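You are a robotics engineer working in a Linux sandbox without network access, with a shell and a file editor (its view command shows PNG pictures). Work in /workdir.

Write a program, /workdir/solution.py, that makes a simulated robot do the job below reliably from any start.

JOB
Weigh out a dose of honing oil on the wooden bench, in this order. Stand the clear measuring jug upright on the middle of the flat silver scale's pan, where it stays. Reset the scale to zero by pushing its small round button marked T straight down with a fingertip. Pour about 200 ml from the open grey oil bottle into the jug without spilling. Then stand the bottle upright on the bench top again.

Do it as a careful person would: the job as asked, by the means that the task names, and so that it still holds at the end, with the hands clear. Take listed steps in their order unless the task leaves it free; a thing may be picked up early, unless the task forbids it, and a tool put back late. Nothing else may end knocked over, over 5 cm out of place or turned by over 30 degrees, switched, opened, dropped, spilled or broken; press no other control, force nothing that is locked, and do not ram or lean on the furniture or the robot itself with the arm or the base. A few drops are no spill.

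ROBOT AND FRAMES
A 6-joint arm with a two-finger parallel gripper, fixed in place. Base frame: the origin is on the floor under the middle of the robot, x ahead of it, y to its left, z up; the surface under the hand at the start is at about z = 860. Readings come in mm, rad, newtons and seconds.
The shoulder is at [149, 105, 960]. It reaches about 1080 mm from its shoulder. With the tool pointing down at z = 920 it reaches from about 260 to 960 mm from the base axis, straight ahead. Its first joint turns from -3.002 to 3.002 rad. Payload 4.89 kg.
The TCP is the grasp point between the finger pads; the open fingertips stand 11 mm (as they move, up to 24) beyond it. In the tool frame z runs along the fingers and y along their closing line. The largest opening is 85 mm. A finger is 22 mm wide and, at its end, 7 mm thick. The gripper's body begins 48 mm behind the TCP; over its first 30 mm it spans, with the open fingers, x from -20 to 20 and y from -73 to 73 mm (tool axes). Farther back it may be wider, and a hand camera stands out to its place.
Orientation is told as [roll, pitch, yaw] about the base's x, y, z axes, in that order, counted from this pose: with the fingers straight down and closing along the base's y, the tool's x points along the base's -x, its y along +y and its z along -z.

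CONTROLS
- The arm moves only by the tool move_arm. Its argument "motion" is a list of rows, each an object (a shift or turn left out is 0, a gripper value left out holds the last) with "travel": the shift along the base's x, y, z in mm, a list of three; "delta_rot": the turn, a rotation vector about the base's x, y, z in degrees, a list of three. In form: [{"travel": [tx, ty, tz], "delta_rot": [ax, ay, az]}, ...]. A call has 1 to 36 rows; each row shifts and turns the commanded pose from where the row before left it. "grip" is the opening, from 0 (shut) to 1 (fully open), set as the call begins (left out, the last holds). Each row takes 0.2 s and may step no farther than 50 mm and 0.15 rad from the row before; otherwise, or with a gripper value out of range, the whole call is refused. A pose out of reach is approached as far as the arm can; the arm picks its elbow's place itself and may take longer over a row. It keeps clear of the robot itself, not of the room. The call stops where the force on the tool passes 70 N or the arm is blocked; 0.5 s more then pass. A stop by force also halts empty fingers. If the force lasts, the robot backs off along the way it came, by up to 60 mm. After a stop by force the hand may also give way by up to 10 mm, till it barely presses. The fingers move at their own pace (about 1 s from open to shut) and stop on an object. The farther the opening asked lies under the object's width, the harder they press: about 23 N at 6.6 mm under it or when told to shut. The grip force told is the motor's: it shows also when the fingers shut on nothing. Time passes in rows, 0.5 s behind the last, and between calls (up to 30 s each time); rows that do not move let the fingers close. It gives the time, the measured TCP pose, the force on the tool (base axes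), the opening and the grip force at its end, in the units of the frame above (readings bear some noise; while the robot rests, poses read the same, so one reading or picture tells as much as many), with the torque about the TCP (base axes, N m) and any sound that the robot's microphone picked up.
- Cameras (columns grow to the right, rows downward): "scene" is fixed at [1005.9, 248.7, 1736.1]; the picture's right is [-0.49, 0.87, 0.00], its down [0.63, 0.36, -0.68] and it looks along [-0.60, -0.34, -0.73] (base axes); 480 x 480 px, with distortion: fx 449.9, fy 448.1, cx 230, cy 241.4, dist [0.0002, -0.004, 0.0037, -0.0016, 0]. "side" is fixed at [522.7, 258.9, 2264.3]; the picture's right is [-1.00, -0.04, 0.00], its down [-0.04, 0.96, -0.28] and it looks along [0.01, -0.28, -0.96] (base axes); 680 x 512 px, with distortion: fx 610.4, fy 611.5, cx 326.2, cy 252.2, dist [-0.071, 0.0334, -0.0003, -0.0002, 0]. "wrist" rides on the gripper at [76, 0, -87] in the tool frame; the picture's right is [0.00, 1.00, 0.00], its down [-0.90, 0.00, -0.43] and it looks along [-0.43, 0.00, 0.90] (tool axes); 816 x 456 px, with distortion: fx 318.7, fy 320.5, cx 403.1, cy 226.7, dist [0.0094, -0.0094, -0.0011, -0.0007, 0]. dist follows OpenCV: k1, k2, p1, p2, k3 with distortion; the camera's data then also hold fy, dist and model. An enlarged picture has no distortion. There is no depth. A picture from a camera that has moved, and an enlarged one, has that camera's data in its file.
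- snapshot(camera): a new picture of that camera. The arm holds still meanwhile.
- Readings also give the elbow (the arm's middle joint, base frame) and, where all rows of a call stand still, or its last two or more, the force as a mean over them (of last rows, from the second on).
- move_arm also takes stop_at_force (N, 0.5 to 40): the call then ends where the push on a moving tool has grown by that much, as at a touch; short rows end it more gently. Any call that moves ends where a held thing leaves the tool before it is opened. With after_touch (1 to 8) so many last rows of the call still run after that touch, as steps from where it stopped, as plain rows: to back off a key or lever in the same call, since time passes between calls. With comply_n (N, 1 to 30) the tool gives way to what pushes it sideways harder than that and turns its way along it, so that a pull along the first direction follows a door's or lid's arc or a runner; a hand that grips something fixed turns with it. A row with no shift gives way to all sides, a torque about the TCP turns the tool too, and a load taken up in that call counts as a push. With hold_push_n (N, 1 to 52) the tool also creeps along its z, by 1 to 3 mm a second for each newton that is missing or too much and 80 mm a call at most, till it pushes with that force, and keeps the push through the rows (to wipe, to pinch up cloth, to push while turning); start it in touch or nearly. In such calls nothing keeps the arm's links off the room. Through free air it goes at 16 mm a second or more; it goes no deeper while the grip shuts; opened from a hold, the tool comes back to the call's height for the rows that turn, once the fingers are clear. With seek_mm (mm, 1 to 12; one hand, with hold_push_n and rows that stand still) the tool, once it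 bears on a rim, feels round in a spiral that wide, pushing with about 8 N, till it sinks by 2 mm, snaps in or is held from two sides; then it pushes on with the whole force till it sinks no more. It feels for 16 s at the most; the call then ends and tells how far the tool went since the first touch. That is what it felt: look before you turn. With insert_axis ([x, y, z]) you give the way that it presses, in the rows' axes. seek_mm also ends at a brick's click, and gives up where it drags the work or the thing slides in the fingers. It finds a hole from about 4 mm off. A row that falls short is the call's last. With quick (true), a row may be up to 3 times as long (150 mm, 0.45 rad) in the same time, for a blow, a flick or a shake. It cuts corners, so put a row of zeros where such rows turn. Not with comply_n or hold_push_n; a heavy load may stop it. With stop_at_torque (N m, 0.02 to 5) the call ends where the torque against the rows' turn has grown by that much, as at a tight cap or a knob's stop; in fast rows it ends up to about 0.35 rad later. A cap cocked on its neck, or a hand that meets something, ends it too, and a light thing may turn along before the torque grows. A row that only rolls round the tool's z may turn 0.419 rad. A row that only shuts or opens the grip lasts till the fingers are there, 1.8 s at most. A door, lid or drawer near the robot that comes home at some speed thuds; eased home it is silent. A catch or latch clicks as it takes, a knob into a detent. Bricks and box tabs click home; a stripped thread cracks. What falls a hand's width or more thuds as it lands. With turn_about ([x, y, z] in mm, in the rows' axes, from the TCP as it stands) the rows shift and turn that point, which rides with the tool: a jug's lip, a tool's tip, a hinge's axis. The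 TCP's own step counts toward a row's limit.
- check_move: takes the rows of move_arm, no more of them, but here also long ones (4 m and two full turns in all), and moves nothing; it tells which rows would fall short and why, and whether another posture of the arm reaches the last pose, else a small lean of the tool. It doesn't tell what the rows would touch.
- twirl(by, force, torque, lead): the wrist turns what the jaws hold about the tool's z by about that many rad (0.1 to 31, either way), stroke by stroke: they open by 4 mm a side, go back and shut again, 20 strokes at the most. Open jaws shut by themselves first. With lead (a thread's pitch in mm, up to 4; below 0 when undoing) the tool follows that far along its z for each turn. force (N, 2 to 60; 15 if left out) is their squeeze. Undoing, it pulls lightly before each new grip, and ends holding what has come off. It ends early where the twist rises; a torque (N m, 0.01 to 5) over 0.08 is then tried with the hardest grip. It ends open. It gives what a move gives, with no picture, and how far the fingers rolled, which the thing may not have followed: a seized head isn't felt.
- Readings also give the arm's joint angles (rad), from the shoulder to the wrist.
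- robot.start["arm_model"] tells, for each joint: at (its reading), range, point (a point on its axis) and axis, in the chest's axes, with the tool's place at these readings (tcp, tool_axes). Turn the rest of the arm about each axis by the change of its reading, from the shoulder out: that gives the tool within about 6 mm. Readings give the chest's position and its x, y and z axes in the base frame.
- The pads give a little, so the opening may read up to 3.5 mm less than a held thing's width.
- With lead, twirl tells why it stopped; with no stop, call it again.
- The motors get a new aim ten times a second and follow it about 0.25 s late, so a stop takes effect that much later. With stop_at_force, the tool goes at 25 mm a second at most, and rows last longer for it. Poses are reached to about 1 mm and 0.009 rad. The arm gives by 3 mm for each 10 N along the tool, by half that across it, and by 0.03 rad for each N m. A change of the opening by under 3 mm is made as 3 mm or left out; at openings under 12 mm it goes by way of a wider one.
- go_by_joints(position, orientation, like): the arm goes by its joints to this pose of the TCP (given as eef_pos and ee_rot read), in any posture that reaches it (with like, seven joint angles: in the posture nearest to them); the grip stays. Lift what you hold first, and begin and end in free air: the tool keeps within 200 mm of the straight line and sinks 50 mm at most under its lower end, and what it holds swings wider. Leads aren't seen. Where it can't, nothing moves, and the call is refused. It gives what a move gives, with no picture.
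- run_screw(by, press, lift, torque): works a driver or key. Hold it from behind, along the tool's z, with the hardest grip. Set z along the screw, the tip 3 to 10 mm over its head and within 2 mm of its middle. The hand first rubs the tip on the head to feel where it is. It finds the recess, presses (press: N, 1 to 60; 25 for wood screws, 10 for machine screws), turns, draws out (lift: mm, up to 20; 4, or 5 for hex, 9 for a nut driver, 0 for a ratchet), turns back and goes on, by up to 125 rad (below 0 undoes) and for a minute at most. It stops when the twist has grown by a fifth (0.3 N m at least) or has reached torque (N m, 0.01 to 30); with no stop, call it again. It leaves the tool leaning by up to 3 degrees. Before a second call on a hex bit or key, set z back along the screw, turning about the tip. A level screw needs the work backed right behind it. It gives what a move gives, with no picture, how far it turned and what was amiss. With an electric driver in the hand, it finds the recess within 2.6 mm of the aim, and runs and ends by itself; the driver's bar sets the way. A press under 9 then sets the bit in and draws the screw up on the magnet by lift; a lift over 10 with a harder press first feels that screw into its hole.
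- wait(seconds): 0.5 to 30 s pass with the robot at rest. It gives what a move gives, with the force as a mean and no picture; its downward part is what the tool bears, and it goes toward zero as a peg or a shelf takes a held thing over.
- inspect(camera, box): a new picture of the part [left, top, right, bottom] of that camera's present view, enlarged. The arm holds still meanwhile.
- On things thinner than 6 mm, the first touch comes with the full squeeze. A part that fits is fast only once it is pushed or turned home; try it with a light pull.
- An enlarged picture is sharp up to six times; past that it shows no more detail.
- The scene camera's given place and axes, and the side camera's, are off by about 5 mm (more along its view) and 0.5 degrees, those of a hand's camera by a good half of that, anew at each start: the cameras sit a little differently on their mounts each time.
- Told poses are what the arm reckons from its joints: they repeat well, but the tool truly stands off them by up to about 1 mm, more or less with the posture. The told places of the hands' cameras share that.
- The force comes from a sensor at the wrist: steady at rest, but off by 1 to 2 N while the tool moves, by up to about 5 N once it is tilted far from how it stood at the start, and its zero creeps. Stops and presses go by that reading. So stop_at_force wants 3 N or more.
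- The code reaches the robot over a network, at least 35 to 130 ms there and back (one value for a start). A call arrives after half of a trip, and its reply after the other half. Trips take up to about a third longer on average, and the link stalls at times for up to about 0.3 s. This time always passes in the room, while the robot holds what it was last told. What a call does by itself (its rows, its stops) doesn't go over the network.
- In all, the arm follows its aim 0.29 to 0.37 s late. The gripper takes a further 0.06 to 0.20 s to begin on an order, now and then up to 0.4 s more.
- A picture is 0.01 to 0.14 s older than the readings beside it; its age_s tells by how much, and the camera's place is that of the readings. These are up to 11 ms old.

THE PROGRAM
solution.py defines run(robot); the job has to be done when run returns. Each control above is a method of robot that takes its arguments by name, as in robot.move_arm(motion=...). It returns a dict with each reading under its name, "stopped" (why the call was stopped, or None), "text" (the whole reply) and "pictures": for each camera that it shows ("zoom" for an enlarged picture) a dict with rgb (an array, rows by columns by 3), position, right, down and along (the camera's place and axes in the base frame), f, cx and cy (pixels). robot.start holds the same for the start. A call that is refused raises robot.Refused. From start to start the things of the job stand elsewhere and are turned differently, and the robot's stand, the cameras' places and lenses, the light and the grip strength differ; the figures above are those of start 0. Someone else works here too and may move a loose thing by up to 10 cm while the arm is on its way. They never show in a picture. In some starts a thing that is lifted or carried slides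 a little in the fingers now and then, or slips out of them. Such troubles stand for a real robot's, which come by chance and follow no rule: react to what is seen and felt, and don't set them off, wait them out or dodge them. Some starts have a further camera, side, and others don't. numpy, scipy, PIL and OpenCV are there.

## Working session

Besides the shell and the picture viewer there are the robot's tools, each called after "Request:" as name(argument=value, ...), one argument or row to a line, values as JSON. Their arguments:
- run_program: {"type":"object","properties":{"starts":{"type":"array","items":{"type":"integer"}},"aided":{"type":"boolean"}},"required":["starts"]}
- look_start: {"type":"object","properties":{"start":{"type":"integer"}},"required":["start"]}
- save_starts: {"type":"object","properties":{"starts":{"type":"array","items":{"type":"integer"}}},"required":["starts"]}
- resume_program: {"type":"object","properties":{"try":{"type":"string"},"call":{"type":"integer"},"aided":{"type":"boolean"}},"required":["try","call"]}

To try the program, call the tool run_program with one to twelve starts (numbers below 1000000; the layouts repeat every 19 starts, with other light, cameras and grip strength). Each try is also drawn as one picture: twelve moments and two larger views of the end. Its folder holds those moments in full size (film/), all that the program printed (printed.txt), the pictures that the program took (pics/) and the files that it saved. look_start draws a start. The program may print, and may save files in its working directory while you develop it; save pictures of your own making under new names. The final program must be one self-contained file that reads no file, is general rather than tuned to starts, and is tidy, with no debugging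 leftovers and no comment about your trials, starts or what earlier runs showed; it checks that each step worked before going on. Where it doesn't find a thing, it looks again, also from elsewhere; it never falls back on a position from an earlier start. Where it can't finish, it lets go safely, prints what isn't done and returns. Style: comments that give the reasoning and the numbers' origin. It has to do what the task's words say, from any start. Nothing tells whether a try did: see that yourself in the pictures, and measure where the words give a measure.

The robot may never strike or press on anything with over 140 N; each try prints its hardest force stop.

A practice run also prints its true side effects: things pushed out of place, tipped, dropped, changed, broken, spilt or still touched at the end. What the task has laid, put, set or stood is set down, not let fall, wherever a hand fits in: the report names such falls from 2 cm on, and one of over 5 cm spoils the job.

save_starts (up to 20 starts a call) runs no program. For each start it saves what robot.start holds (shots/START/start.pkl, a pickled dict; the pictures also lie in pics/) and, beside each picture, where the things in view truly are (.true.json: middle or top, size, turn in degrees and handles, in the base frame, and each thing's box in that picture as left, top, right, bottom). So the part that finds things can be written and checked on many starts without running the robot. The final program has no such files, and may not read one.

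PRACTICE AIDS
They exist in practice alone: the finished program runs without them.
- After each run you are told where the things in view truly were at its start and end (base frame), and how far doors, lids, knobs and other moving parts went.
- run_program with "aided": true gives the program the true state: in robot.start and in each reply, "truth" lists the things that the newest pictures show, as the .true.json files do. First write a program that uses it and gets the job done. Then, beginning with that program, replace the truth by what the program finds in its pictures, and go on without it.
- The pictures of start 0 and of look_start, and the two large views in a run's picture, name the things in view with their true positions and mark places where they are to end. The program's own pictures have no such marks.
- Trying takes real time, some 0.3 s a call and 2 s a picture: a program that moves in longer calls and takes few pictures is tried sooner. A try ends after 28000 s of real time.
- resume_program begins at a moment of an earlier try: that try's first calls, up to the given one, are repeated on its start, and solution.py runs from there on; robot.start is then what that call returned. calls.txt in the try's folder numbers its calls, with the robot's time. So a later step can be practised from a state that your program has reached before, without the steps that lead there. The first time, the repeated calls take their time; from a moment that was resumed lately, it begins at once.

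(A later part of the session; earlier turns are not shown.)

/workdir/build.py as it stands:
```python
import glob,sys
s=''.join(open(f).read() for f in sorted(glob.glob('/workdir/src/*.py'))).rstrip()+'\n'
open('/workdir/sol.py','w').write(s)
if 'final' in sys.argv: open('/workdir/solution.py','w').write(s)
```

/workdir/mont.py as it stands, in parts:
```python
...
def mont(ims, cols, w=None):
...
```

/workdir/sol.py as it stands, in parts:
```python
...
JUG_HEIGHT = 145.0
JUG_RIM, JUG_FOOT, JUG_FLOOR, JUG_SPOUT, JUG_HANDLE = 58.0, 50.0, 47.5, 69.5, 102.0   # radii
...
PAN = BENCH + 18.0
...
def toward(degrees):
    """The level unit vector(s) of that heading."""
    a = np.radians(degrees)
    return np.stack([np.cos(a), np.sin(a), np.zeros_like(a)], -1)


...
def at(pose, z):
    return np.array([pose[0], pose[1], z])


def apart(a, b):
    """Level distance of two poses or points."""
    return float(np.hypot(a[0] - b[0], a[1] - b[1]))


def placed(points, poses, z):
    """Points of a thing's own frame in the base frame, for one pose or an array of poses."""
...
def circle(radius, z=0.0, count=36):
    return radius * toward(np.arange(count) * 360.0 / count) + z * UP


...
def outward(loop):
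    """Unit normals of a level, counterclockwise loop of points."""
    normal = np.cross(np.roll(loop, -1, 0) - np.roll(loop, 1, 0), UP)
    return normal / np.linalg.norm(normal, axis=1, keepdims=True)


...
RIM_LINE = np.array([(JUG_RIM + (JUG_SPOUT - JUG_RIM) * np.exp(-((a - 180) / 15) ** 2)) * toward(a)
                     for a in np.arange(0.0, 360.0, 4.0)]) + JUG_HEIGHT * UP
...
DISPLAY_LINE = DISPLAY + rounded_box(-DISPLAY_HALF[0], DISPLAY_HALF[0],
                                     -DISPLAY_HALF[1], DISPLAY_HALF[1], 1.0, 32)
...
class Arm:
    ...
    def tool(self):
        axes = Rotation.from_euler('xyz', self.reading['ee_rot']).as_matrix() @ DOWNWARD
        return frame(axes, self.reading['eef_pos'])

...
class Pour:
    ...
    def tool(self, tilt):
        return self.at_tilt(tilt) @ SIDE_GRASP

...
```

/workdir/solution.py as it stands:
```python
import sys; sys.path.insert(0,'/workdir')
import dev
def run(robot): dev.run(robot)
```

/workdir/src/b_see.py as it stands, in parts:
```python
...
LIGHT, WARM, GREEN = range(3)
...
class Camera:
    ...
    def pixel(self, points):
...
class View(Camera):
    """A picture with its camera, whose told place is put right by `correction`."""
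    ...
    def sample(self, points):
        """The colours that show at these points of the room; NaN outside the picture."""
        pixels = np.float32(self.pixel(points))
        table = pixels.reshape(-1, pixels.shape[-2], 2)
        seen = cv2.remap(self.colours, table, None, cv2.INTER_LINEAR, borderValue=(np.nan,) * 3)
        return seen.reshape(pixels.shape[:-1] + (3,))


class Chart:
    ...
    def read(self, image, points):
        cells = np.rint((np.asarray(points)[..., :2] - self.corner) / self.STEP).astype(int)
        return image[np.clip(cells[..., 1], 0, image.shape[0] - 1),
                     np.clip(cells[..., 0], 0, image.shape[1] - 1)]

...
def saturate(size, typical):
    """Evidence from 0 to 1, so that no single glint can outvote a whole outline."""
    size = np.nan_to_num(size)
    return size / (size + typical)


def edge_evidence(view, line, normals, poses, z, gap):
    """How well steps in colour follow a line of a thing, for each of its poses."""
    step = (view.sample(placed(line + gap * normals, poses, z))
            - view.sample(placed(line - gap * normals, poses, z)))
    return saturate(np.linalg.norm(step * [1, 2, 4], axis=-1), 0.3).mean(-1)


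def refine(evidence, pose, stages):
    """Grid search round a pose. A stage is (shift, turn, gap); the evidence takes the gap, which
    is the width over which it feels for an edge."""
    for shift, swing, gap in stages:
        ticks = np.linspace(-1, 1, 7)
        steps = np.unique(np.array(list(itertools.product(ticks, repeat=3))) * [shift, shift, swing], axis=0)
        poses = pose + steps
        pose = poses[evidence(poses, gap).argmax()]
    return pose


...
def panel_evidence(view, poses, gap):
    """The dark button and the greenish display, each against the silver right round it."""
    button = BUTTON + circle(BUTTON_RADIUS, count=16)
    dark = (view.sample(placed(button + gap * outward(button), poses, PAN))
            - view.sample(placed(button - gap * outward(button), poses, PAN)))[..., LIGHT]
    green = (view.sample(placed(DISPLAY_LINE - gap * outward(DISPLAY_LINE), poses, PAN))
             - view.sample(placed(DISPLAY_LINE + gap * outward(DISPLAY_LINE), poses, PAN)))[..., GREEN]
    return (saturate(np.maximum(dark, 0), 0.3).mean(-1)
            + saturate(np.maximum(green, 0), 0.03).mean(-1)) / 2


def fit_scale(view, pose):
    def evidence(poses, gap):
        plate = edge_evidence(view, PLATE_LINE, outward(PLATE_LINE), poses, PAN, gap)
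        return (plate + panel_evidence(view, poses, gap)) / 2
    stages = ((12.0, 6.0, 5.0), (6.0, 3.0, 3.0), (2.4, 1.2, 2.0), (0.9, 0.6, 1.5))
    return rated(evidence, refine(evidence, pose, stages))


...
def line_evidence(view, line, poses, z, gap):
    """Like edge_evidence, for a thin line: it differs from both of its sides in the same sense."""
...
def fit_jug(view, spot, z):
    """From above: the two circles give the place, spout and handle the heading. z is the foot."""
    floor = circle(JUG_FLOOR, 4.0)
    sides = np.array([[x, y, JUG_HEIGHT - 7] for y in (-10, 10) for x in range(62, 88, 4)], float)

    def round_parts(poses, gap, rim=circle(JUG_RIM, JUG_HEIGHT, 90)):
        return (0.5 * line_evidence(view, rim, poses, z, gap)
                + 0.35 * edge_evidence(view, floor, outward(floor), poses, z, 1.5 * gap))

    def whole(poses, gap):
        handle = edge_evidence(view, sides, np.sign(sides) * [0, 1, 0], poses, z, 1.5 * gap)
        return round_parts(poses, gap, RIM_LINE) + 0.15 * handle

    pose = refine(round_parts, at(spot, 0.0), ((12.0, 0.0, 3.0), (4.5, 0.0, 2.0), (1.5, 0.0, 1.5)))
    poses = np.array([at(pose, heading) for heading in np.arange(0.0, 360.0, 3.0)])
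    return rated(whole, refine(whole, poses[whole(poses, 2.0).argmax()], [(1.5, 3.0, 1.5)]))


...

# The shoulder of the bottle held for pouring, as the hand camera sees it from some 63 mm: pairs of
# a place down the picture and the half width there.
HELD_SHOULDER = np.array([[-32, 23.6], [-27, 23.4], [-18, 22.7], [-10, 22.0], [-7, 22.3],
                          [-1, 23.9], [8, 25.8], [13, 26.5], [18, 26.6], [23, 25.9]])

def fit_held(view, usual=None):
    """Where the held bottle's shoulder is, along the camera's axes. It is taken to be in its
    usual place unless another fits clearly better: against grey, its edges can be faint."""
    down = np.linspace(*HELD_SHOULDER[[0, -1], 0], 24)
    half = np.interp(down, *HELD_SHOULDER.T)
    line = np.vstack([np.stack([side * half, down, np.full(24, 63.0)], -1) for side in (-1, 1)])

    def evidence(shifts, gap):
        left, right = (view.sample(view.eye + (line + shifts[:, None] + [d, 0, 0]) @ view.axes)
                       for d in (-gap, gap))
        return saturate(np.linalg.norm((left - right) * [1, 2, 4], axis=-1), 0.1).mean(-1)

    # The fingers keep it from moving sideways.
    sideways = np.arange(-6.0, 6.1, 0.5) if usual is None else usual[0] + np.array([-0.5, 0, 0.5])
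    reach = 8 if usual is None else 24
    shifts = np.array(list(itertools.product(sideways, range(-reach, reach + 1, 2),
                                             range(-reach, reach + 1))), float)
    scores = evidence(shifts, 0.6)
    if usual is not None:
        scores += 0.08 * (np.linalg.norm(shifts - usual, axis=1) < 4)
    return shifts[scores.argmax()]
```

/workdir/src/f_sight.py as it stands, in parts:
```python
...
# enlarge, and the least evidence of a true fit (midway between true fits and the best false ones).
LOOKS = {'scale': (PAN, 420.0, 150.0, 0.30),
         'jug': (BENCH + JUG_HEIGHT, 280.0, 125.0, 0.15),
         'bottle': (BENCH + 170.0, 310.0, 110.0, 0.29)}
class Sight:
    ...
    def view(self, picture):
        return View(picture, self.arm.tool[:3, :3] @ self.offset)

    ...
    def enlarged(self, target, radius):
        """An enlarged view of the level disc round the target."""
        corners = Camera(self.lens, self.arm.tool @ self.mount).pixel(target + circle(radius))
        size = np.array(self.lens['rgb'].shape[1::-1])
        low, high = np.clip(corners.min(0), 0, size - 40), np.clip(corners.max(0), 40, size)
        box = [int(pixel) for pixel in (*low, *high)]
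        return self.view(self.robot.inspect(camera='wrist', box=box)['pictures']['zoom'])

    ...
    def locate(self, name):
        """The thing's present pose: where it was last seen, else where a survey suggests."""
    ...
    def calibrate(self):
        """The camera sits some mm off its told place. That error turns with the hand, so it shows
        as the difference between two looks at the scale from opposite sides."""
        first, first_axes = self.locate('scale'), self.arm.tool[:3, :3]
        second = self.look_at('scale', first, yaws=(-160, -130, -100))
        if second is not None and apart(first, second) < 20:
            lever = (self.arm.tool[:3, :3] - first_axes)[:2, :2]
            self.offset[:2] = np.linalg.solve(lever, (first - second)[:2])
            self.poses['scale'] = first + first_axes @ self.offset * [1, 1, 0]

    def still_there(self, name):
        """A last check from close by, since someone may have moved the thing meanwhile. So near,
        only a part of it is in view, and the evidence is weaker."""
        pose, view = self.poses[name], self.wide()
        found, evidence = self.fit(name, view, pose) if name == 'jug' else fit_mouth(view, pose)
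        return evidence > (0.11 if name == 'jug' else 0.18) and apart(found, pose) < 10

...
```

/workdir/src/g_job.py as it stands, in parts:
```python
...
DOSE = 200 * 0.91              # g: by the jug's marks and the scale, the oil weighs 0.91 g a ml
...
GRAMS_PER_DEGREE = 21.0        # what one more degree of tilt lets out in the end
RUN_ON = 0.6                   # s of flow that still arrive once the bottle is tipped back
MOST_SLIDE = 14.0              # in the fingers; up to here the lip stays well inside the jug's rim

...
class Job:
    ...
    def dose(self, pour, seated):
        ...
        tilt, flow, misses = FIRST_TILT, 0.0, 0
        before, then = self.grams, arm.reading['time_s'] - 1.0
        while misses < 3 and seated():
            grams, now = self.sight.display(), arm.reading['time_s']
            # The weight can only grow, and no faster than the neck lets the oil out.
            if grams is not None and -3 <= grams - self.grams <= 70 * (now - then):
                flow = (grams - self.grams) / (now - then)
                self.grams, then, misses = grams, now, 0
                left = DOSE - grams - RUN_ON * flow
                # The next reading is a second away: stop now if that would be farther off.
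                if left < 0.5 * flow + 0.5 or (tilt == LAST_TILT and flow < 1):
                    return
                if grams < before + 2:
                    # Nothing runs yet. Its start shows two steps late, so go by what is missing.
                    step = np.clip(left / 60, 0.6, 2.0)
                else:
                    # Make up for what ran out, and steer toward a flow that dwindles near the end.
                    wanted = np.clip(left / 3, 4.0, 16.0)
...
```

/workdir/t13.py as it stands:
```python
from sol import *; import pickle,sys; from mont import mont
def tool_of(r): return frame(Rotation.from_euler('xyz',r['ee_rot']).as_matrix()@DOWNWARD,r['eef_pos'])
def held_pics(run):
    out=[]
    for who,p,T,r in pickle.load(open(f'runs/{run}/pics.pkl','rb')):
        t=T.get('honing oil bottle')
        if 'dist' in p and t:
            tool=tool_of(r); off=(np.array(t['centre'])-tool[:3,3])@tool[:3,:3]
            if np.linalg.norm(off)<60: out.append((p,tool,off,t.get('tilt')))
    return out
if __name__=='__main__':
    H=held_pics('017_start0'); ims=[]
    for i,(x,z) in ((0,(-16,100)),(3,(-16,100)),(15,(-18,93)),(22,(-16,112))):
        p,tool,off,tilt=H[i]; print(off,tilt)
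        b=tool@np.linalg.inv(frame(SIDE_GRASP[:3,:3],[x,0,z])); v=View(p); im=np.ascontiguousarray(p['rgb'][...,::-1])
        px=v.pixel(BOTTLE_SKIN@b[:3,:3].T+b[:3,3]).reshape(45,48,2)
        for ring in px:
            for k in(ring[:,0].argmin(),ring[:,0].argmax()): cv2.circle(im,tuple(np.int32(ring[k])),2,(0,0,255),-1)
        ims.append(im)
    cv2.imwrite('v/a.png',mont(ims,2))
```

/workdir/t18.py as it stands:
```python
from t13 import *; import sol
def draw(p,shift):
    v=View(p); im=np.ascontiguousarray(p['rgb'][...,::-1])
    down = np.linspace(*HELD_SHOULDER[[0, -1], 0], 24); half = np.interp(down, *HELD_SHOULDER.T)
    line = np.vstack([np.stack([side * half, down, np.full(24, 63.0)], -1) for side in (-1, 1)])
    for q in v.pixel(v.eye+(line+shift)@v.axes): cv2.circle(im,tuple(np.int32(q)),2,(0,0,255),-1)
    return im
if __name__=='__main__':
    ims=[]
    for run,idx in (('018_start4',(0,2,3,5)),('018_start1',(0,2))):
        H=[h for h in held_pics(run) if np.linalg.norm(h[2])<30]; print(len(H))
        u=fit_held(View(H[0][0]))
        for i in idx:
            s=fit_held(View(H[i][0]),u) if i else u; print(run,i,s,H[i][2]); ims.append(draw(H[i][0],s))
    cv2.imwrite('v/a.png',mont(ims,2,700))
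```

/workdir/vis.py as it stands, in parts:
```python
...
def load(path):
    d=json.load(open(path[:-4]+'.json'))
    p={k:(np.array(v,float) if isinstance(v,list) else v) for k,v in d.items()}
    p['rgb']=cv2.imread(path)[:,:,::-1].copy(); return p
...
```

```bash
cd /workdir; python - <<'E'
import re
def sub(f,a,b):
    s=open(f).read(); assert s.count(a)==1,(f,a,s.count(a)); open(f,'w').write(s.replace(a,b))
B='src/b_see.py'
sub(B,'''def edge_evidence(view, line, normals, poses, z, gap):''','''def edge_evidence(view, line, normals, poses, z, gap, typical=0.3):''')
sub(B,'''    return saturate(np.linalg.norm(step * [1, 2, 4], axis=-1), 0.3).mean(-1)''','''    return saturate(np.linalg.norm(step * [1, 2, 4], axis=-1), typical).mean(-1)''')
sub(B,'''        steps = np.unique(np.array(list(itertools.product(ticks, repeat=3))) * [shift, shift, swing], axis=0)
        poses = pose + steps
''','''        grid = np.array(list(itertools.product(ticks, repeat=3)))
        poses = pose + np.unique(grid * [shift, shift, swing], axis=0)
''')
sub(B,'''    dark = (view.sample(placed(button + gap * outward(button), poses, PAN))
            - view.sample(placed(button - gap * outward(button), poses, PAN)))[..., LIGHT]
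    green = (view.sample(placed(DISPLAY_LINE - gap * outward(DISPLAY_LINE), poses, PAN))
             - view.sample(placed(DISPLAY_LINE + gap * outward(DISPLAY_LINE), poses, PAN)))[..., GREEN]
''','''    dark = colour_step(view, button, outward(button), poses, PAN, gap)[..., LIGHT]
    green = -colour_step(view, DISPLAY_LINE, outward(DISPLAY_LINE), poses, PAN, gap)[..., GREEN]
''')
sub(B,'''def edge_evidence(view, line, normals, poses, z, gap, typical=0.3):
    """How well steps in colour follow a line of a thing, for each of its poses."""
    step = (view.sample(placed(line + gap * normals, poses, z))
            - view.sample(placed(line - gap * normals, poses, z)))
''','''def colour_step(view, line, normals, poses, z, gap):
    """The change of colour across a line of a thing whose foot is at z, for each of its poses."""
    return (view.sample(placed(line + gap * normals, poses, z))
            - view.sample(placed(line - gap * normals, poses, z)))


def edge_evidence(view, line, normals, poses, z, gap, typical=0.3):
    """How well steps in colour follow the line. Steps in hue count more: shade has none."""
    step = colour_step(view, line, normals, poses, z, gap)
''')
sub(B,'''    def round_parts(poses, gap, rim=circle(JUG_RIM, JUG_HEIGHT, 90)):
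        return (0.5 * line_evidence(view, rim, poses, z, gap)
                + 0.35 * edge_evidence(view, floor, outward(floor), poses, z, 1.5 * gap))

    def whole(poses, gap):
        handle = edge_evidence(view, sides, np.sign(sides) * [0, 1, 0], poses, z, 1.5 * gap)
        return round_parts(poses, gap, RIM_LINE) + 0.15 * handle
''','''    faint_edge = functools.partial(edge_evidence, view, typical=0.12)     # the jug is clear

    def round_parts(poses, gap, rim=circle(JUG_RIM, JUG_HEIGHT, 90)):
        # Over wood the rim shows as a grey line, over the silver pan as the edge of a shade.
        return (0.35 * line_evidence(view, rim, poses, z, gap)
                + 0.25 * faint_edge(rim, outward(rim), poses, z, gap)
                + 0.3 * faint_edge(floor, outward(floor), poses, z, 1.5 * gap))

    def whole(poses, gap):
        handle = faint_edge(sides, np.sign(sides) * [0, 1, 0], poses, z, 1.5 * gap)
        return round_parts(poses, gap, RIM_LINE) + 0.15 * handle
''')
sub(B,'''range(62, 88, 4)], float)

    faint''','''range(62, 88, 4)], float)
    faint''')
F='src/f_sight.py'
sub(F,"(PAN, 420.0, 150.0, 0.30)","(PAN, 420.0, 150.0, 0.26)")
sub(F,"280.0, 125.0, 0.15)","280.0, 125.0, 0.17)")
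sub(F,'''        """The camera sits some mm off its told place. That error turns with the hand, so it shows
        as the difference between two looks at the scale from opposite sides."""
        first, first_axes = self.locate('scale'), self.arm.tool[:3, :3]
        second''','''        """The camera sits some mm off its told place. Along the fingers, that shows in the size of
        the scale. Across them, the error turns with the hand, so it shows as the difference
        between two looks from opposite sides."""
        first, first_axes = self.locate('scale'), self.arm.tool[:3, :3]
        picture = self.enlarged(at(first, PAN), 160.0).picture
        fits = {depth: fit_scale(View(picture, depth * first_axes[:, 2]), first)
                for depth in np.arange(-18.0, 18.1, 1.5)}
        self.offset[2] = max(fits, key=lambda depth: fits[depth][1])
        first = self.poses['scale'] = fits[self.offset[2]][0]
        second''')
sub(F,"self.poses['scale'] = first + first_axes @ self.offset * [1, 1, 0]","self.poses['scale'] = first + at(first_axes[:2, :2] @ self.offset[:2], 0)")
sub(F,"return evidence > (0.11 if name == 'jug' else 0.18) and apart(found, pose) < 10","return evidence > (0.15 if name == 'jug' else 0.18) and apart(found, pose) < 14")
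G='src/g_job.py'
sub(G,"RUN_ON = 0.6                   # s of flow that still arrive once the bottle is tipped back\n","")
sub(G,"""                left = DOSE - grams - RUN_ON * flow
""","""                # The stream's push on the scale is just what still arrives after tipping back.
                left = DOSE - grams
""")
E
python build.py; cat > t24.py <<'E'
from t18 import *
import inspect
ns={}; 
def ref(view):
    down = np.linspace(*HELD_SHOULDER[[0, -1], 0], 24); half = np.interp(down, *HELD_SHOULDER.T)
    line = np.vstack([np.stack([side * half, down, np.full(24, 63.0)], -1) for side in (-1, 1)])
    shifts=np.array(list(itertools.product(np.arange(-9,9.1,.5),range(-16,17,2),range(-22,15))),float); sc=[]
    for s in np.array_split(shifts,4):
        left, right = (view.sample(view.eye + (line + s[:, None] + [d, 0, 0]) @ view.axes) for d in (-.6, .6))
        sc.append(saturate(np.linalg.norm((left - right) * [1, 2, 4], axis=-1), 0.1).mean(-1))
    sc=np.concatenate(sc); return shifts[sc.argmax()],sc.max().round(2)
for k in (1,2,3,4):
    H=[h for h in held_pics(f'018_start{k}') if np.linalg.norm(h[2])<30]
    print(k,[ref(View(h[0])) for h in H[:5]])
E
python t24.py
```

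```text
1 [(array([-1., -6., -3.]), np.float64(0.8)), (array([-1., -8., -3.]), np.float64(0.84)), (array([-1., -8., -3.]), np.float64(0.76)), (array([-1., -8., -3.]), np.float64(0.76)), (array([-1., -8., -3.]), np.float64(0.75))]
2 [(array([-2.,  0., -4.]), np.float64(0.78)), (array([-1.5,  0. , -4. ]), np.float64(0.84)), (array([-2.,  0., -4.]), np.float64(0.76)), (array([-2.,  0., -4.]), np.float64(0.76)), (array([-2.,  0., -4.]), np.float64(0.76))]
3 [(array([ 0., -4., -1.]), np.float64(0.84)), (array([ 0., -6.,  0.]), np.float64(0.84)), (array([ 0., -4.,  0.]), np.float64(0.76)), (array([ 0., -4.,  0.]), np.float64(0.76)), (array([ 0., -6.,  0.]), np.float64(0.77))]
4 [(array([  0.5,  -6. , -16. ]), np.float64(0.7)), (array([  0.5,  -6. , -15. ]), np.float64(0.73)), (array([  0.5,  -4. , -15. ]), np.float64(0.72)), (array([  1.,  -6., -15.]), np.float64(0.69)), (array([  1.,  -6., -15.]), np.float64(0.74))]
```

```bash
cd /workdir; python - <<'E'
def sub(f,a,b):
    s=open(f).read(); assert s.count(a)==1,(f,a,s.count(a)); open(f,'w').write(s.replace(a,b))
B='src/b_see.py'
sub(B,"sees it from some 63 mm: pairs of","sees it from some 60 mm: pairs of")
sub(B,'''[[-32, 23.6], [-27, 23.4], [-18, 22.7], [-10, 22.0], [-7, 22.3],
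                          [-1, 23.9], [8, 25.8], [13, 26.5], [18, 26.6], [23, 25.9]]''','''[[-36, 23.6], [-31, 23.4], [-22, 22.7], [-14, 22.0], [-11, 22.3],
                          [-5, 23.9], [4, 25.8], [9, 26.5], [14, 26.6], [19, 25.9]]''')
sub(B,"np.full(24, 63.0)","np.full(24, 60.0)")
sub(B,"np.arange(-6.0, 6.1, 0.5) if","np.arange(-8.0, 8.1, 0.5) if")
sub(B,"reach = 8 if usual","reach = 12 if usual")
E
python build.py; cat > t25.py <<'E'
from t13 import *
np.set_printoptions(precision=1,suppress=True,linewidth=200)
def jpose(j): return at(np.array(j['centre'])-16*toward(j['yaw']),j['yaw'])
ims=[]
for k,dz in ((1,0),(2,1.5),(3,-2),(4,10)):
    D=pickle.load(open(f'runs/018_start{k}/pics.pkl','rb')); n=0
    for who,p,T,r in D:
        if 'dist' in p and 'seated<dose' in who:
            n+=1
            if n%4!=1: continue
            tool=tool_of(r); v=View(p,tool[:3,2]*dz); g=jpose(T['measuring jug'])
            q,e=fit_jug(v,g,PAN); 
            F=[fit_jug(v,g+30*toward(a),PAN) for a in range(0,360,60)]
            print(k,n,q-g,round(e,2),'false',np.array([f[1] for f in F])*100,np.array([apart(f[0],g+30*toward(a)) for f,a in zip(F,range(0,360,60))]))
            if n in(1,17):
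                im=np.ascontiguousarray(p['rgb'][...,::-1])
                for pts in (RIM_LINE[::2],circle(JUG_FLOOR,4.0,18)):
                    for x in v.pixel(placed(pts,q,PAN)): cv2.circle(im,tuple(np.int32(x)),1,(0,0,255),-1)
                ims.append(im)
cv2.imwrite('v/a.png',mont(ims[:6],2,700))
E
python t25.py
```

```text
1 1 [  2.   1. 277.] 0.14 false [ 5.   3.6  5.7 10.2  4.2  5.8] [17.7 20.6 14.3 17.  24.9 19.2]
1 5 [  0.5   2.  217. ] 0.11 false [6.6 5.  4.8 5.9 5.  5.5] [17.7 10.6 17.7 17.5 22.4 19.3]
1 9 [ -1.   0. 213.] 0.1 false [5.5 5.4 6.7 6.1 3.6 7.1] [18.7 17.7 19.8  9.2 15.3 22.9]
1 13 [  0.   -0.5 233. ] 0.08 false [2.5 5.4 4.6 2.  2.  7.3] [25.2 23.  15.1 20.6 17.8 22.7]
1 17 [  0.5   6.  218. ] 0.07 false [2.9 5.5 3.5 5.1 3.9 6. ] [25.5 19.2 24.4 16.4 19.7 24.9]
1 21 [-17.  -13.5 203. ] 0.04 false [2.1 4.4 3.2 4.9 3.8 3.1] [27.2 23.8 20.5 18.7 17.7 18.6]
2 1 [ -5.   0. 218.] 0.13 false [4.4 4.  6.  6.1 6.9 2.5] [19.5  9.5 20.7 17.7  9.6 22.1]
2 5 [ -7.   1. 218.] 0.13 false [5.9 6.9 3.4 5.4 4.  4.2] [23.3 26.9 12.2 19.2 18.4 12.5]
2 9 [ -6.5   1.  218. ] 0.1 false [4.  7.8 6.3 3.5 3.2 6.5] [20.  26.9 15.3 22.4 23.2 26.2]
2 13 [ -4.    1.5 220. ] 0.1 false [3.  8.1 3.8 2.7 2.7 3.9] [24.8 26.9 14.6 21.7 15.2 22.3]
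2 17 [ -6.    3.5 243. ] 0.05 false [3.1 3.3 4.6 4.5 4.4 5.2] [24.4 19.6 17.  10.1 19.3 25.9]
2 21 [ -5.5   8.  247. ] 0.05 false [2.1 2.2 4.4 4.8 4.7 2.7] [26.2 19.5 23.7 20.6 17.9 25.5]
3 1 [ -1.  -1. 291.] 0.13 false [4.7 3.9 5.7 9.1 5.2 4.9] [20.  23.  16.5 19.2 22.7 23.3]
3 5 [ -3.5   0.  235. ] 0.11 false [5.  4.9 5.4 7.2 5.8 5.4] [19.  14.  16.6 15.  23.6 22.9]
3 9 [ -4.  -3. 232.] 0.1 false [5.1 5.5 6.1 5.8 3.  6.6] [12.1 23.5 15.9 13.9 20.4 22.9]
3 13 [ -3.  -2. 254.] 0.06 false [2.7 7.6 4.7 2.5 2.4 6.9] [25.5 25.9 21.3 22.6 16.  20.9]
3 17 [ -1.    5.5 240. ] 0.08 false [3.2 6.8 2.7 3.3 3.2 5.5] [25.5 21.9 22.7 19.4 22.1 25.1]
3 21 [-11.  17. 264.] 0.02 false [1.8 4.4 4.3 3.6 5.1 3.3] [25.5 18.6 22.7 16.3 22.1 20.8]
4 1 [  5.5   0.  239. ] 0.12 false [6.6 3.2 4.2 6.9 3.7 6.6] [19.2 24.  19.4  8.7 19.3 17.1]
4 5 [  5.   -0.5 234. ] 0.08 false [6.1 3.9 5.8 8.3 5.9 7.5] [21.1 25.5 14.6 10.6 22.7 19.3]
4 9 [  1.5  -1.5 231. ] 0.08 false [4.7 5.8 5.4 8.4 5.  6.3] [18.1 21.4 17.5  5.7 26.5 20.8]
4 13 [ -8.5  15.  253. ] 0.03 false [2.3 3.7 5.6 7.  4.2 4.8] [26.9 16.8 20.6 11.6 15.1 19.7]
4 17 [-14.5 -15.5 217. ] 0.03 false [1.7 2.1 5.7 6.1 4.6 1.3] [25.9 20.2 21.1 14.6 20.4 21. ]
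4 21 [-18.   -0.5 230. ] 0.05 false [1.4 2.  6.  4.7 4.3 2.4] [26.9 19.2 20.4 19.3 11.4 23.8]
```

View /workdir/v/a.png

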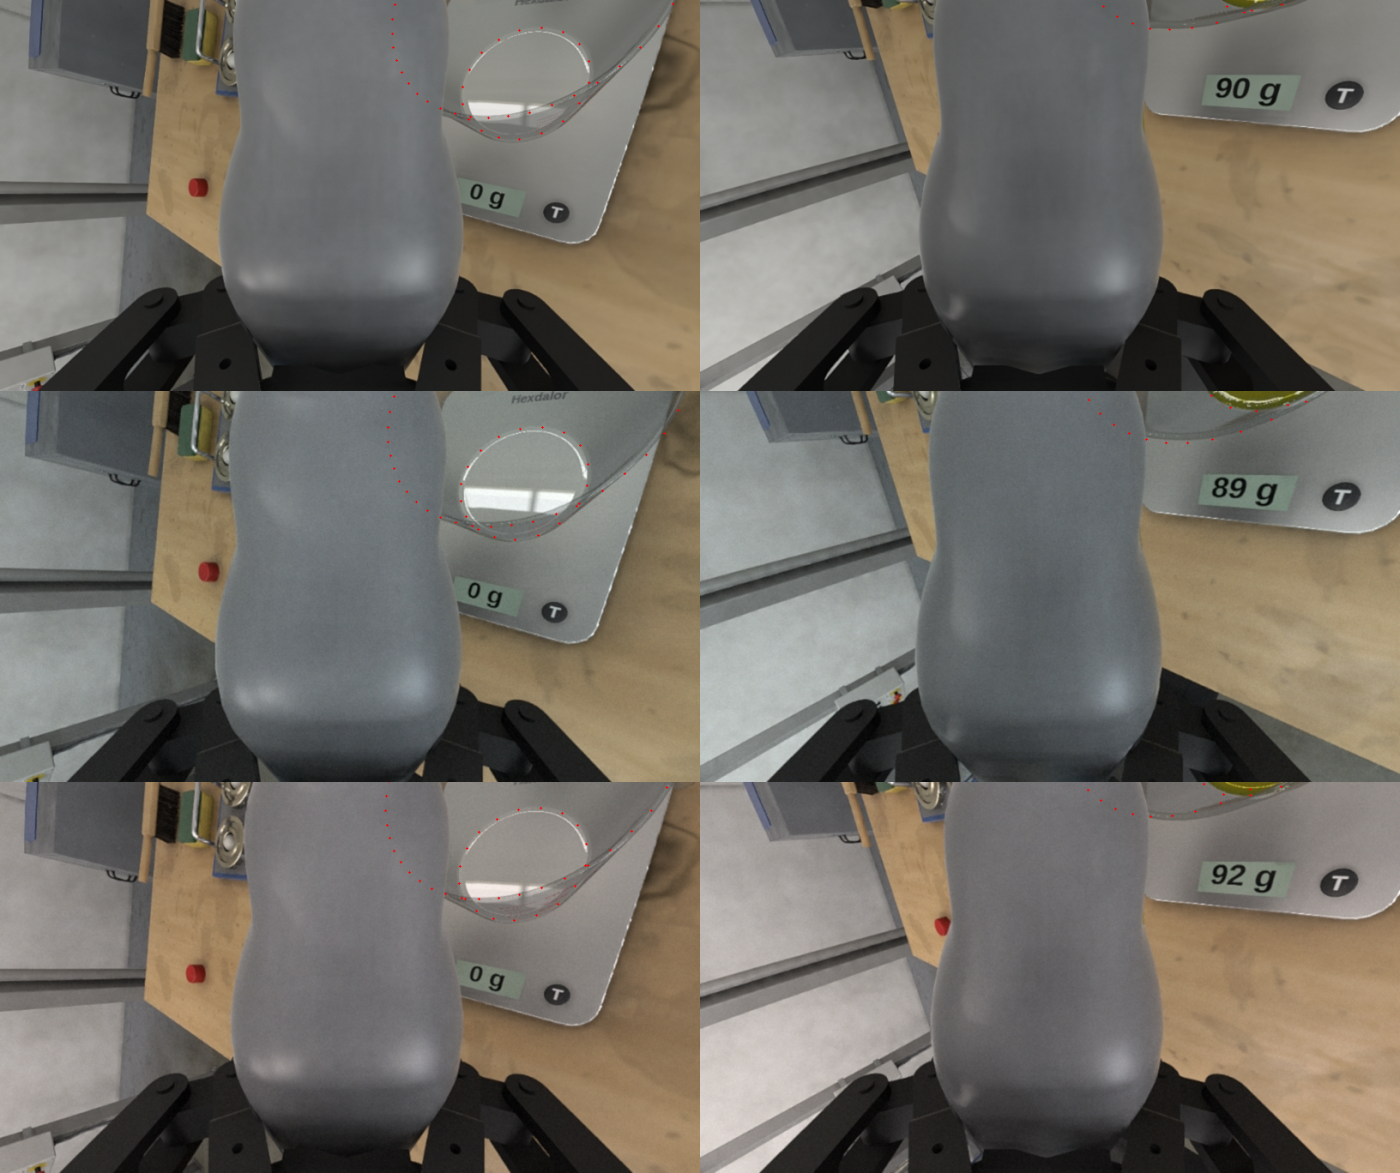

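```bash
cd /workdir; python build.py; cat solution.py; python -c "import sol"
```

```text
import sys; sys.path.insert(0,'/workdir')
import dev
def run(robot): dev.run(robot)
```

Request:
run_program(
  starts=[5,6,7,8,9,10,11,12],
  aided=true,
)

```text
start 5: the program ran to its end; ended at 163 s after 136 calls; force stops 0; side effects: none; picture: runs/019_start5/film.png
truly, at the start (base frame, mm): measuring jug middle [547.0, -496.0, 932.0], turned 82.0 degrees; parts scale pan top [665.0, -130.0, 878.0], turned -90.0 degrees; parts scale tare button middle [561.0, -185.0, 879.0], slid to -0.0 (shut 0.0, open 2.0); honing oil bottle middle [496.0, 298.0, 971.0], turned -41.0 degrees; checking bench top top [790.0, -130.0, 860.0], turned 90.0 degrees
truly, at the end (base frame, mm): measuring jug middle [676.0, -138.0, 950.0], turned -29.0 degrees; parts scale pan top [665.0, -130.0, 878.0], turned -90.0 degrees; parts scale tare button middle [561.0, -185.0, 879.0], slid to -0.0 (shut 0.0, open 2.0); honing oil bottle middle [497.0, 296.0, 971.0], turned -40.0 degrees; checking bench top top [790.0, -130.0, 860.0], turned 90.0 degrees; gauge plunger middle [953.0, -130.0, 1056.0], slid to -0.0 (shut 0.0, open 28.0); parts scale middle [647.0, -130.0, 869.0], turned -90.0 degrees; honed gear blank middle [688.0, 105.0, 884.0], turned 110.0 degrees; honed gear blank middle [786.0, 105.0, 884.0], turned -20.0 degrees
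truly, parts that move: parts scale tare button slides from 0 (shut) to 2 (open) mm: -0 at the start, -0 to -0 on the way, -0 at the end; gauge plunger slides from 0 (shut) to 28 (open) mm: -0 at the start, -0 to -0 on the way, -0 at the end; top bench drawer slides from 0 (shut) to 420 (open) mm: 0 at the start, 0 to 0 on the way, 0 at the end; demagnetiser switch turns from 0 (shut) to 90 (open) degrees: 0 at the start, 0 to 0 on the way, 0 at the end
DONE 183
robot time 162.0 calls 136 real 662 cpu 8 offset [-2.07 -0.11  3.  ]
{'move_arm': (61, 443), 'snapshot': (40, 104), 'inspect': (35, 106)}

start 6: the program ran to its end; ended at 339 s after 282 calls; force stops 0; side effects: none; picture: runs/019_start6/film.png
truly, at the start (base frame, mm): measuring jug middle [473.0, -374.0, 932.0], turned -13.0 degrees; parts scale pan top [718.0, -143.0, 878.0], turned -90.0 degrees; parts scale tare button middle [614.0, -198.0, 879.0], slid to -0.0 (shut 0.0, open 2.0); honing oil bottle middle [491.0, -127.0, 971.0], turned 137.0 degrees; checking bench top top [790.0, -80.0, 860.0], turned 90.0 degrees
truly, at the end (base frame, mm): measuring jug middle [724.0, -156.0, 950.0], turned -61.0 degrees; parts scale pan top [718.0, -143.0, 878.0], turned -90.0 degrees; parts scale tare button middle [614.0, -198.0, 879.0], slid to -0.0 (shut 0.0, open 2.0); honing oil bottle middle [498.0, -114.0, 971.0], turned 61.0 degrees; checking bench top top [790.0, -80.0, 860.0], turned 90.0 degrees; gauge plunger middle [953.0, -80.0, 1056.0], slid to -0.0 (shut 0.0, open 28.0); parts scale middle [700.0, -143.0, 869.0], turned -90.0 degrees; honed gear blank middle [741.0, 92.0, 884.0], turned 110.0 degrees; honed gear blank middle [839.0, 92.0, 884.0], turned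 -20.0 degrees; green peg tray middle [790.0, -415.0, 893.0], turned -90.0 degrees
truly, parts that move: parts scale tare button slides from 0 (shut) to 2 (open) mm: -0 at the start, -0 to -0 on the way, -0 at the end; gauge plunger slides from 0 (shut) to 28 (open) mm: -0 at the start, -0 to -0 on the way, -0 at the end; top bench drawer slides from 0 (shut) to 420 (open) mm: 0 at the start, 0 to 0 on the way, 0 at the end; demagnetiser switch turns from 0 (shut) to 90 (open) degrees: 0 at the start, 0 to 0 on the way, 0 at the end
DONE 183
robot time 338.9 calls 282 real 851 cpu 13 offset [-1.05  2.34  4.5 ]
{'move_arm': (133, 605), 'snapshot': (83, 127), 'inspect': (66, 107)}

start 7: the program ran to its end; ended at 156 s after 139 calls; force stops 0; side effects: none; picture: runs/019_start7/film.png
truly, at the start (base frame, mm): measuring jug middle [448.0, -418.0, 932.0], turned 80.0 degrees; parts scale pan top [791.0, -130.0, 878.0], turned -90.0 degrees; parts scale tare button middle [687.0, -185.0, 879.0], slid to -0.0 (shut 0.0, open 2.0); honing oil bottle middle [678.0, 87.0, 971.0], turned -109.0 degrees; checking bench top top [790.0, -130.0, 860.0], turned 90.0 degrees
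truly, at the end (base frame, mm): measuring jug middle [800.0, -141.0, 950.0], turned -45.0 degrees; parts scale pan top [791.0, -130.0, 878.0], turned -90.0 degrees; parts scale tare button middle [687.0, -185.0, 879.0], slid to -0.0 (shut 0.0, open 2.0); honing oil bottle middle [677.0, 84.0, 971.0], turned -109.0 degrees; checking bench top top [790.0, -130.0, 860.0], turned 90.0 degrees; gauge plunger middle [953.0, -130.0, 1056.0], slid to -0.0 (shut 0.0, open 28.0); parts scale middle [773.0, -130.0, 869.0], turned -90.0 degrees; honed gear blank middle [814.0, 105.0, 884.0], turned 110.0 degrees; honed gear blank middle [912.0, 105.0, 884.0], turned -20.0 degrees
truly, parts that move: parts scale tare button slides from 0 (shut) to 2 (open) mm: -0 at the start, -0 to -0 on the way, -0 at the end; gauge plunger slides from 0 (shut) to 28 (open) mm: -0 at the start, -0 to -0 on the way, -0 at the end; top bench drawer slides from 0 (shut) to 420 (open) mm: 0 at the start, 0 to 0 on the way, 0 at the end; demagnetiser switch turns from 0 (shut) to 90 (open) degrees: 0 at the start, 0 to 0 on the way, 0 at the end
DONE 185
robot time 155.2 calls 139 real 652 cpu 9 offset [-2.81 -0.24 -1.5 ]
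{'move_arm': (62, 453), 'snapshot': (41, 92), 'inspect': (36, 100)}

start 8: the program ran to its end; ended at 191 s after 163 calls; force stops 0; side effects: none; picture: runs/019_start8/film.png
truly, at the start (base frame, mm): measuring jug middle [574.0, -373.0, 932.0], turned -82.0 degrees; parts scale pan top [718.0, -174.0, 878.0], turned -90.0 degrees; parts scale tare button middle [614.0, -229.0, 879.0], slid to -0.0 (shut 0.0, open 2.0); honing oil bottle middle [551.0, 98.0, 971.0], turned 29.0 degrees; checking bench top top [790.0, -130.0, 860.0], turned 90.0 degrees
truly, at the end (base frame, mm): measuring jug middle [728.0, -185.0, 950.0], turned -46.0 degrees; parts scale pan top [718.0, -174.0, 878.0], turned -90.0 degrees; parts scale tare button middle [614.0, -229.0, 879.0], slid to -0.0 (shut 0.0, open 2.0); honing oil bottle middle [549.0, 98.0, 971.0], turned 81.0 degrees; checking bench top top [790.0, -130.0, 860.0], turned 90.0 degrees; gauge plunger middle [953.0, -130.0, 1056.0], slid to -0.0 (shut 0.0, open 28.0); parts scale middle [700.0, -174.0, 869.0], turned -90.0 degrees; honed gear blank middle [741.0, 61.0, 884.0], turned 110.0 degrees; honed gear blank middle [839.0, 61.0, 884.0], turned -20.0 degrees; green peg tray middle [790.0, -465.0, 893.0], turned -90.0 degrees
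truly, parts that move: parts scale tare button slides from 0 (shut) to 2 (open) mm: -0 at the start, -0 to -0 on the way, -0 at the end; gauge plunger slides from 0 (shut) to 28 (open) mm: -0 at the start, -0 to -0 on the way, -0 at the end; top bench drawer slides from 0 (shut) to 420 (open) mm: 0 at the start, 0 to 0 on the way, 0 at the end; demagnetiser switch turns from 0 (shut) to 90 (open) degrees: 0 at the start, 0 to 0 on the way, 0 at the end
DONE 183
robot time 191.2 calls 163 real 689 cpu 10 offset [-1.69 -2.25  7.5 ]
{'move_arm': (76, 498), 'snapshot': (47, 90), 'inspect': (40, 92)}

start 9: the program ran to its end; ended at 168 s after 152 calls; force stops 0; side effects: none; picture: runs/019_start9/film.png
truly, at the start (base frame, mm): measuring jug middle [537.0, -431.0, 932.0], turned -2.0 degrees; parts scale pan top [661.0, -130.0, 878.0], turned -90.0 degrees; parts scale tare button middle [557.0, -185.0, 879.0], slid to -0.0 (shut 0.0, open 2.0); honing oil bottle middle [441.0, 70.0, 971.0], turned 15.0 degrees; checking bench top top [790.0, -130.0, 860.0], turned 90.0 degrees
truly, at the end (base frame, mm): measuring jug middle [669.0, -140.0, 950.0], turned -43.0 degrees; parts scale pan top [661.0, -130.0, 878.0], turned -90.0 degrees; parts scale tare button middle [557.0, -185.0, 879.0], slid to -0.0 (shut 0.0, open 2.0); honing oil bottle middle [458.0, -31.0, 971.0], turned 51.0 degrees; checking bench top top [790.0, -130.0, 860.0], turned 90.0 degrees; gauge plunger middle [953.0, -130.0, 1056.0], slid to -0.0 (shut 0.0, open 28.0); parts scale middle [643.0, -130.0, 869.0], turned -90.0 degrees; honed gear blank middle [684.0, 105.0, 884.0], turned 110.0 degrees; honed gear blank middle [782.0, 105.0, 884.0], turned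 -20.0 degrees
truly, parts that move: parts scale tare button slides from 0 (shut) to 2 (open) mm: -0 at the start, -0 to -0 on the way, -0 at the end; gauge plunger slides from 0 (shut) to 28 (open) mm: -0 at the start, -0 to -0 on the way, -0 at the end; top bench drawer slides from 0 (shut) to 420 (open) mm: 0 at the start, 0 to 0 on the way, 0 at the end
DONE 178
robot time 168.2 calls 152 real 630 cpu 9 offset [-0.18  1.    0.  ]
{'move_arm': (72, 451), 'snapshot': (43, 82), 'inspect': (37, 87)}

start 10: the program ran to its end; ended at 174 s after 152 calls; force stops 0; side effects: none; picture: runs/019_start10/film.png
truly, at the start (base frame, mm): measuring jug middle [473.0, -414.0, 932.0], turned 65.0 degrees; parts scale pan top [659.0, -130.0, 878.0], turned -90.0 degrees; parts scale tare button middle [555.0, -185.0, 879.0], slid to -0.0 (shut 0.0, open 2.0); honing oil bottle middle [446.0, 173.0, 971.0], turned -128.0 degrees; checking bench top top [790.0, -130.0, 860.0], turned 90.0 degrees
truly, at the end (base frame, mm): measuring jug middle [669.0, -141.0, 950.0], turned -45.0 degrees; parts scale pan top [659.0, -130.0, 878.0], turned -90.0 degrees; parts scale tare button middle [555.0, -185.0, 879.0], slid to -0.0 (shut 0.0, open 2.0); honing oil bottle middle [446.0, 171.0, 971.0], turned -99.0 degrees; checking bench top top [790.0, -130.0, 860.0], turned 90.0 degrees; gauge plunger middle [953.0, -130.0, 1056.0], slid to -0.0 (shut 0.0, open 28.0); parts scale middle [641.0, -130.0, 869.0], turned -90.0 degrees; honed gear blank middle [682.0, 105.0, 884.0], turned 110.0 degrees; honed gear blank middle [780.0, 105.0, 884.0], turned -20.0 degrees
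truly, parts that move: parts scale tare button slides from 0 (shut) to 2 (open) mm: -0 at the start, -0 to -0 on the way, -0 at the end; gauge plunger slides from 0 (shut) to 28 (open) mm: -0 at the start, -0 to -0 on the way, -0 at the end; top bench drawer slides from 0 (shut) to 420 (open) mm: 0 at the start, 0 to 0 on the way, 0 at the end
DONE 183
robot time 173.6 calls 152 real 641 cpu 10 offset [-4.07  3.78  1.5 ]
{'move_arm': (72, 469), 'snapshot': (43, 81), 'inspect': (37, 81)}

start 11: the program ran to its end; ended at 185 s after 149 calls; force stops 0; side effects: none; picture: runs/019_start11/film.png
truly, at the start (base frame, mm): measuring jug middle [489.0, -581.0, 932.0], turned -169.0 degrees; parts scale pan top [645.0, -180.0, 878.0], turned -90.0 degrees; parts scale tare button middle [541.0, -235.0, 879.0], slid to -0.0 (shut 0.0, open 2.0); honing oil bottle middle [528.0, 79.0, 971.0], turned -88.0 degrees; checking bench top top [790.0, -180.0, 860.0], turned 90.0 degrees
truly, at the end (base frame, mm): measuring jug middle [655.0, -191.0, 950.0], turned -46.0 degrees; parts scale pan top [645.0, -180.0, 878.0], turned -90.0 degrees; parts scale tare button middle [541.0, -235.0, 879.0], slid to -0.0 (shut 0.0, open 2.0); honing oil bottle middle [520.0, 81.0, 971.0], turned -114.0 degrees; checking bench top top [790.0, -180.0, 860.0], turned 90.0 degrees; parts scale middle [627.0, -180.0, 869.0], turned -90.0 degrees; gauge plunger middle [953.0, -180.0, 1056.0], slid to -0.0 (shut 0.0, open 28.0); honed gear blank middle [668.0, 55.0, 884.0], turned 110.0 degrees; honed gear blank middle [766.0, 55.0, 884.0], turned -20.0 degrees
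truly, parts that move: parts scale tare button slides from 0 (shut) to 2 (open) mm: -0 at the start, -0 to -0 on the way, -0 at the end; gauge plunger slides from 0 (shut) to 28 (open) mm: -0 at the start, -0 to -0 on the way, -0 at the end; top bench drawer slides from 0 (shut) to 420 (open) mm: 0 at the start, 0 to 0 on the way, 0 at the end
DONE 180
robot time 184.2 calls 149 real 668 cpu 9 offset [1.91 5.34 3.  ]
{'move_arm': (71, 473), 'snapshot': (42, 92), 'inspect': (36, 93)}

start 12: the program ran to its end; ended at 73 s after 46 calls; force stops 0; side effects: none; picture: runs/019_start12/film.png
truly, at the start (base frame, mm): measuring jug middle [526.0, -508.0, 932.0], turned -154.0 degrees; parts scale pan top [768.0, -241.0, 878.0], turned -90.0 degrees; parts scale tare button middle [664.0, -296.0, 879.0], slid to -0.0 (shut 0.0, open 2.0); honing oil bottle middle [605.0, -75.0, 971.0], turned 170.0 degrees; checking bench top top [840.0, -180.0, 860.0], turned 90.0 degrees
truly, at the end (base frame, mm): measuring jug middle [756.0, -225.0, 957.0], turned -31.0 degrees; parts scale pan top [768.0, -241.0, 878.0], turned -90.0 degrees; parts scale tare button middle [664.0, -296.0, 879.0], slid to -0.0 (shut 0.0, open 2.0); honing oil bottle middle [605.0, -75.0, 971.0], turned 170.0 degrees; checking bench top top [840.0, -180.0, 860.0], turned 90.0 degrees; parts scale middle [750.0, -241.0, 869.0], turned -90.0 degrees
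truly, parts that move: parts scale tare button slides from 0 (shut) to 2 (open) mm: -0 at the start, -0 to -0 on the way, -0 at the end; gauge plunger slides from 0 (shut) to 28 (open) mm: -0 at the start, -0 to -0 on the way, -0 at the end; top bench drawer slides from 0 (shut) to 420 (open) mm: 0 at the start, 0 to 0 on the way, 0 at the end; demagnetiser switch turns from 0 (shut) to 90 (open) degrees: 0 at the start, 0 to 0 on the way, 0 at the end
FAILED there is no way for the arm to a pose that it needs
Traceback (most recent call last):
  File "/workdir/sol.py", line 939, in locate
    self.survey(sweep)
    ~~~~~~~~~~~^^^^^^^
  File "/workdir/sol.py", line 882, in survey
    self.arm.travel(frame(turn_z(yaw) @ DOWNWARD, [x, y, z]), grip=1.0)
    ~~~~~~~~~~~~~~~^^^^^^^^^^^^^^^^^^^^^^^^^^^^^^^^^^^^^^^^^^^^^^^^^^^^
  File "/workdir/sol.py", line 672, in travel
    raise Failed('there is no way for the arm to a pose that it needs')
sol.Failed: there is no way for the arm to a pose that it needs
robot time 73.3 calls 46 real 87 cpu 6 offset [-0.05 -0.58  4.5 ]
{'move_arm': (23, 60), 'snapshot': (16, 16), 'inspect': (7, 5)}
```

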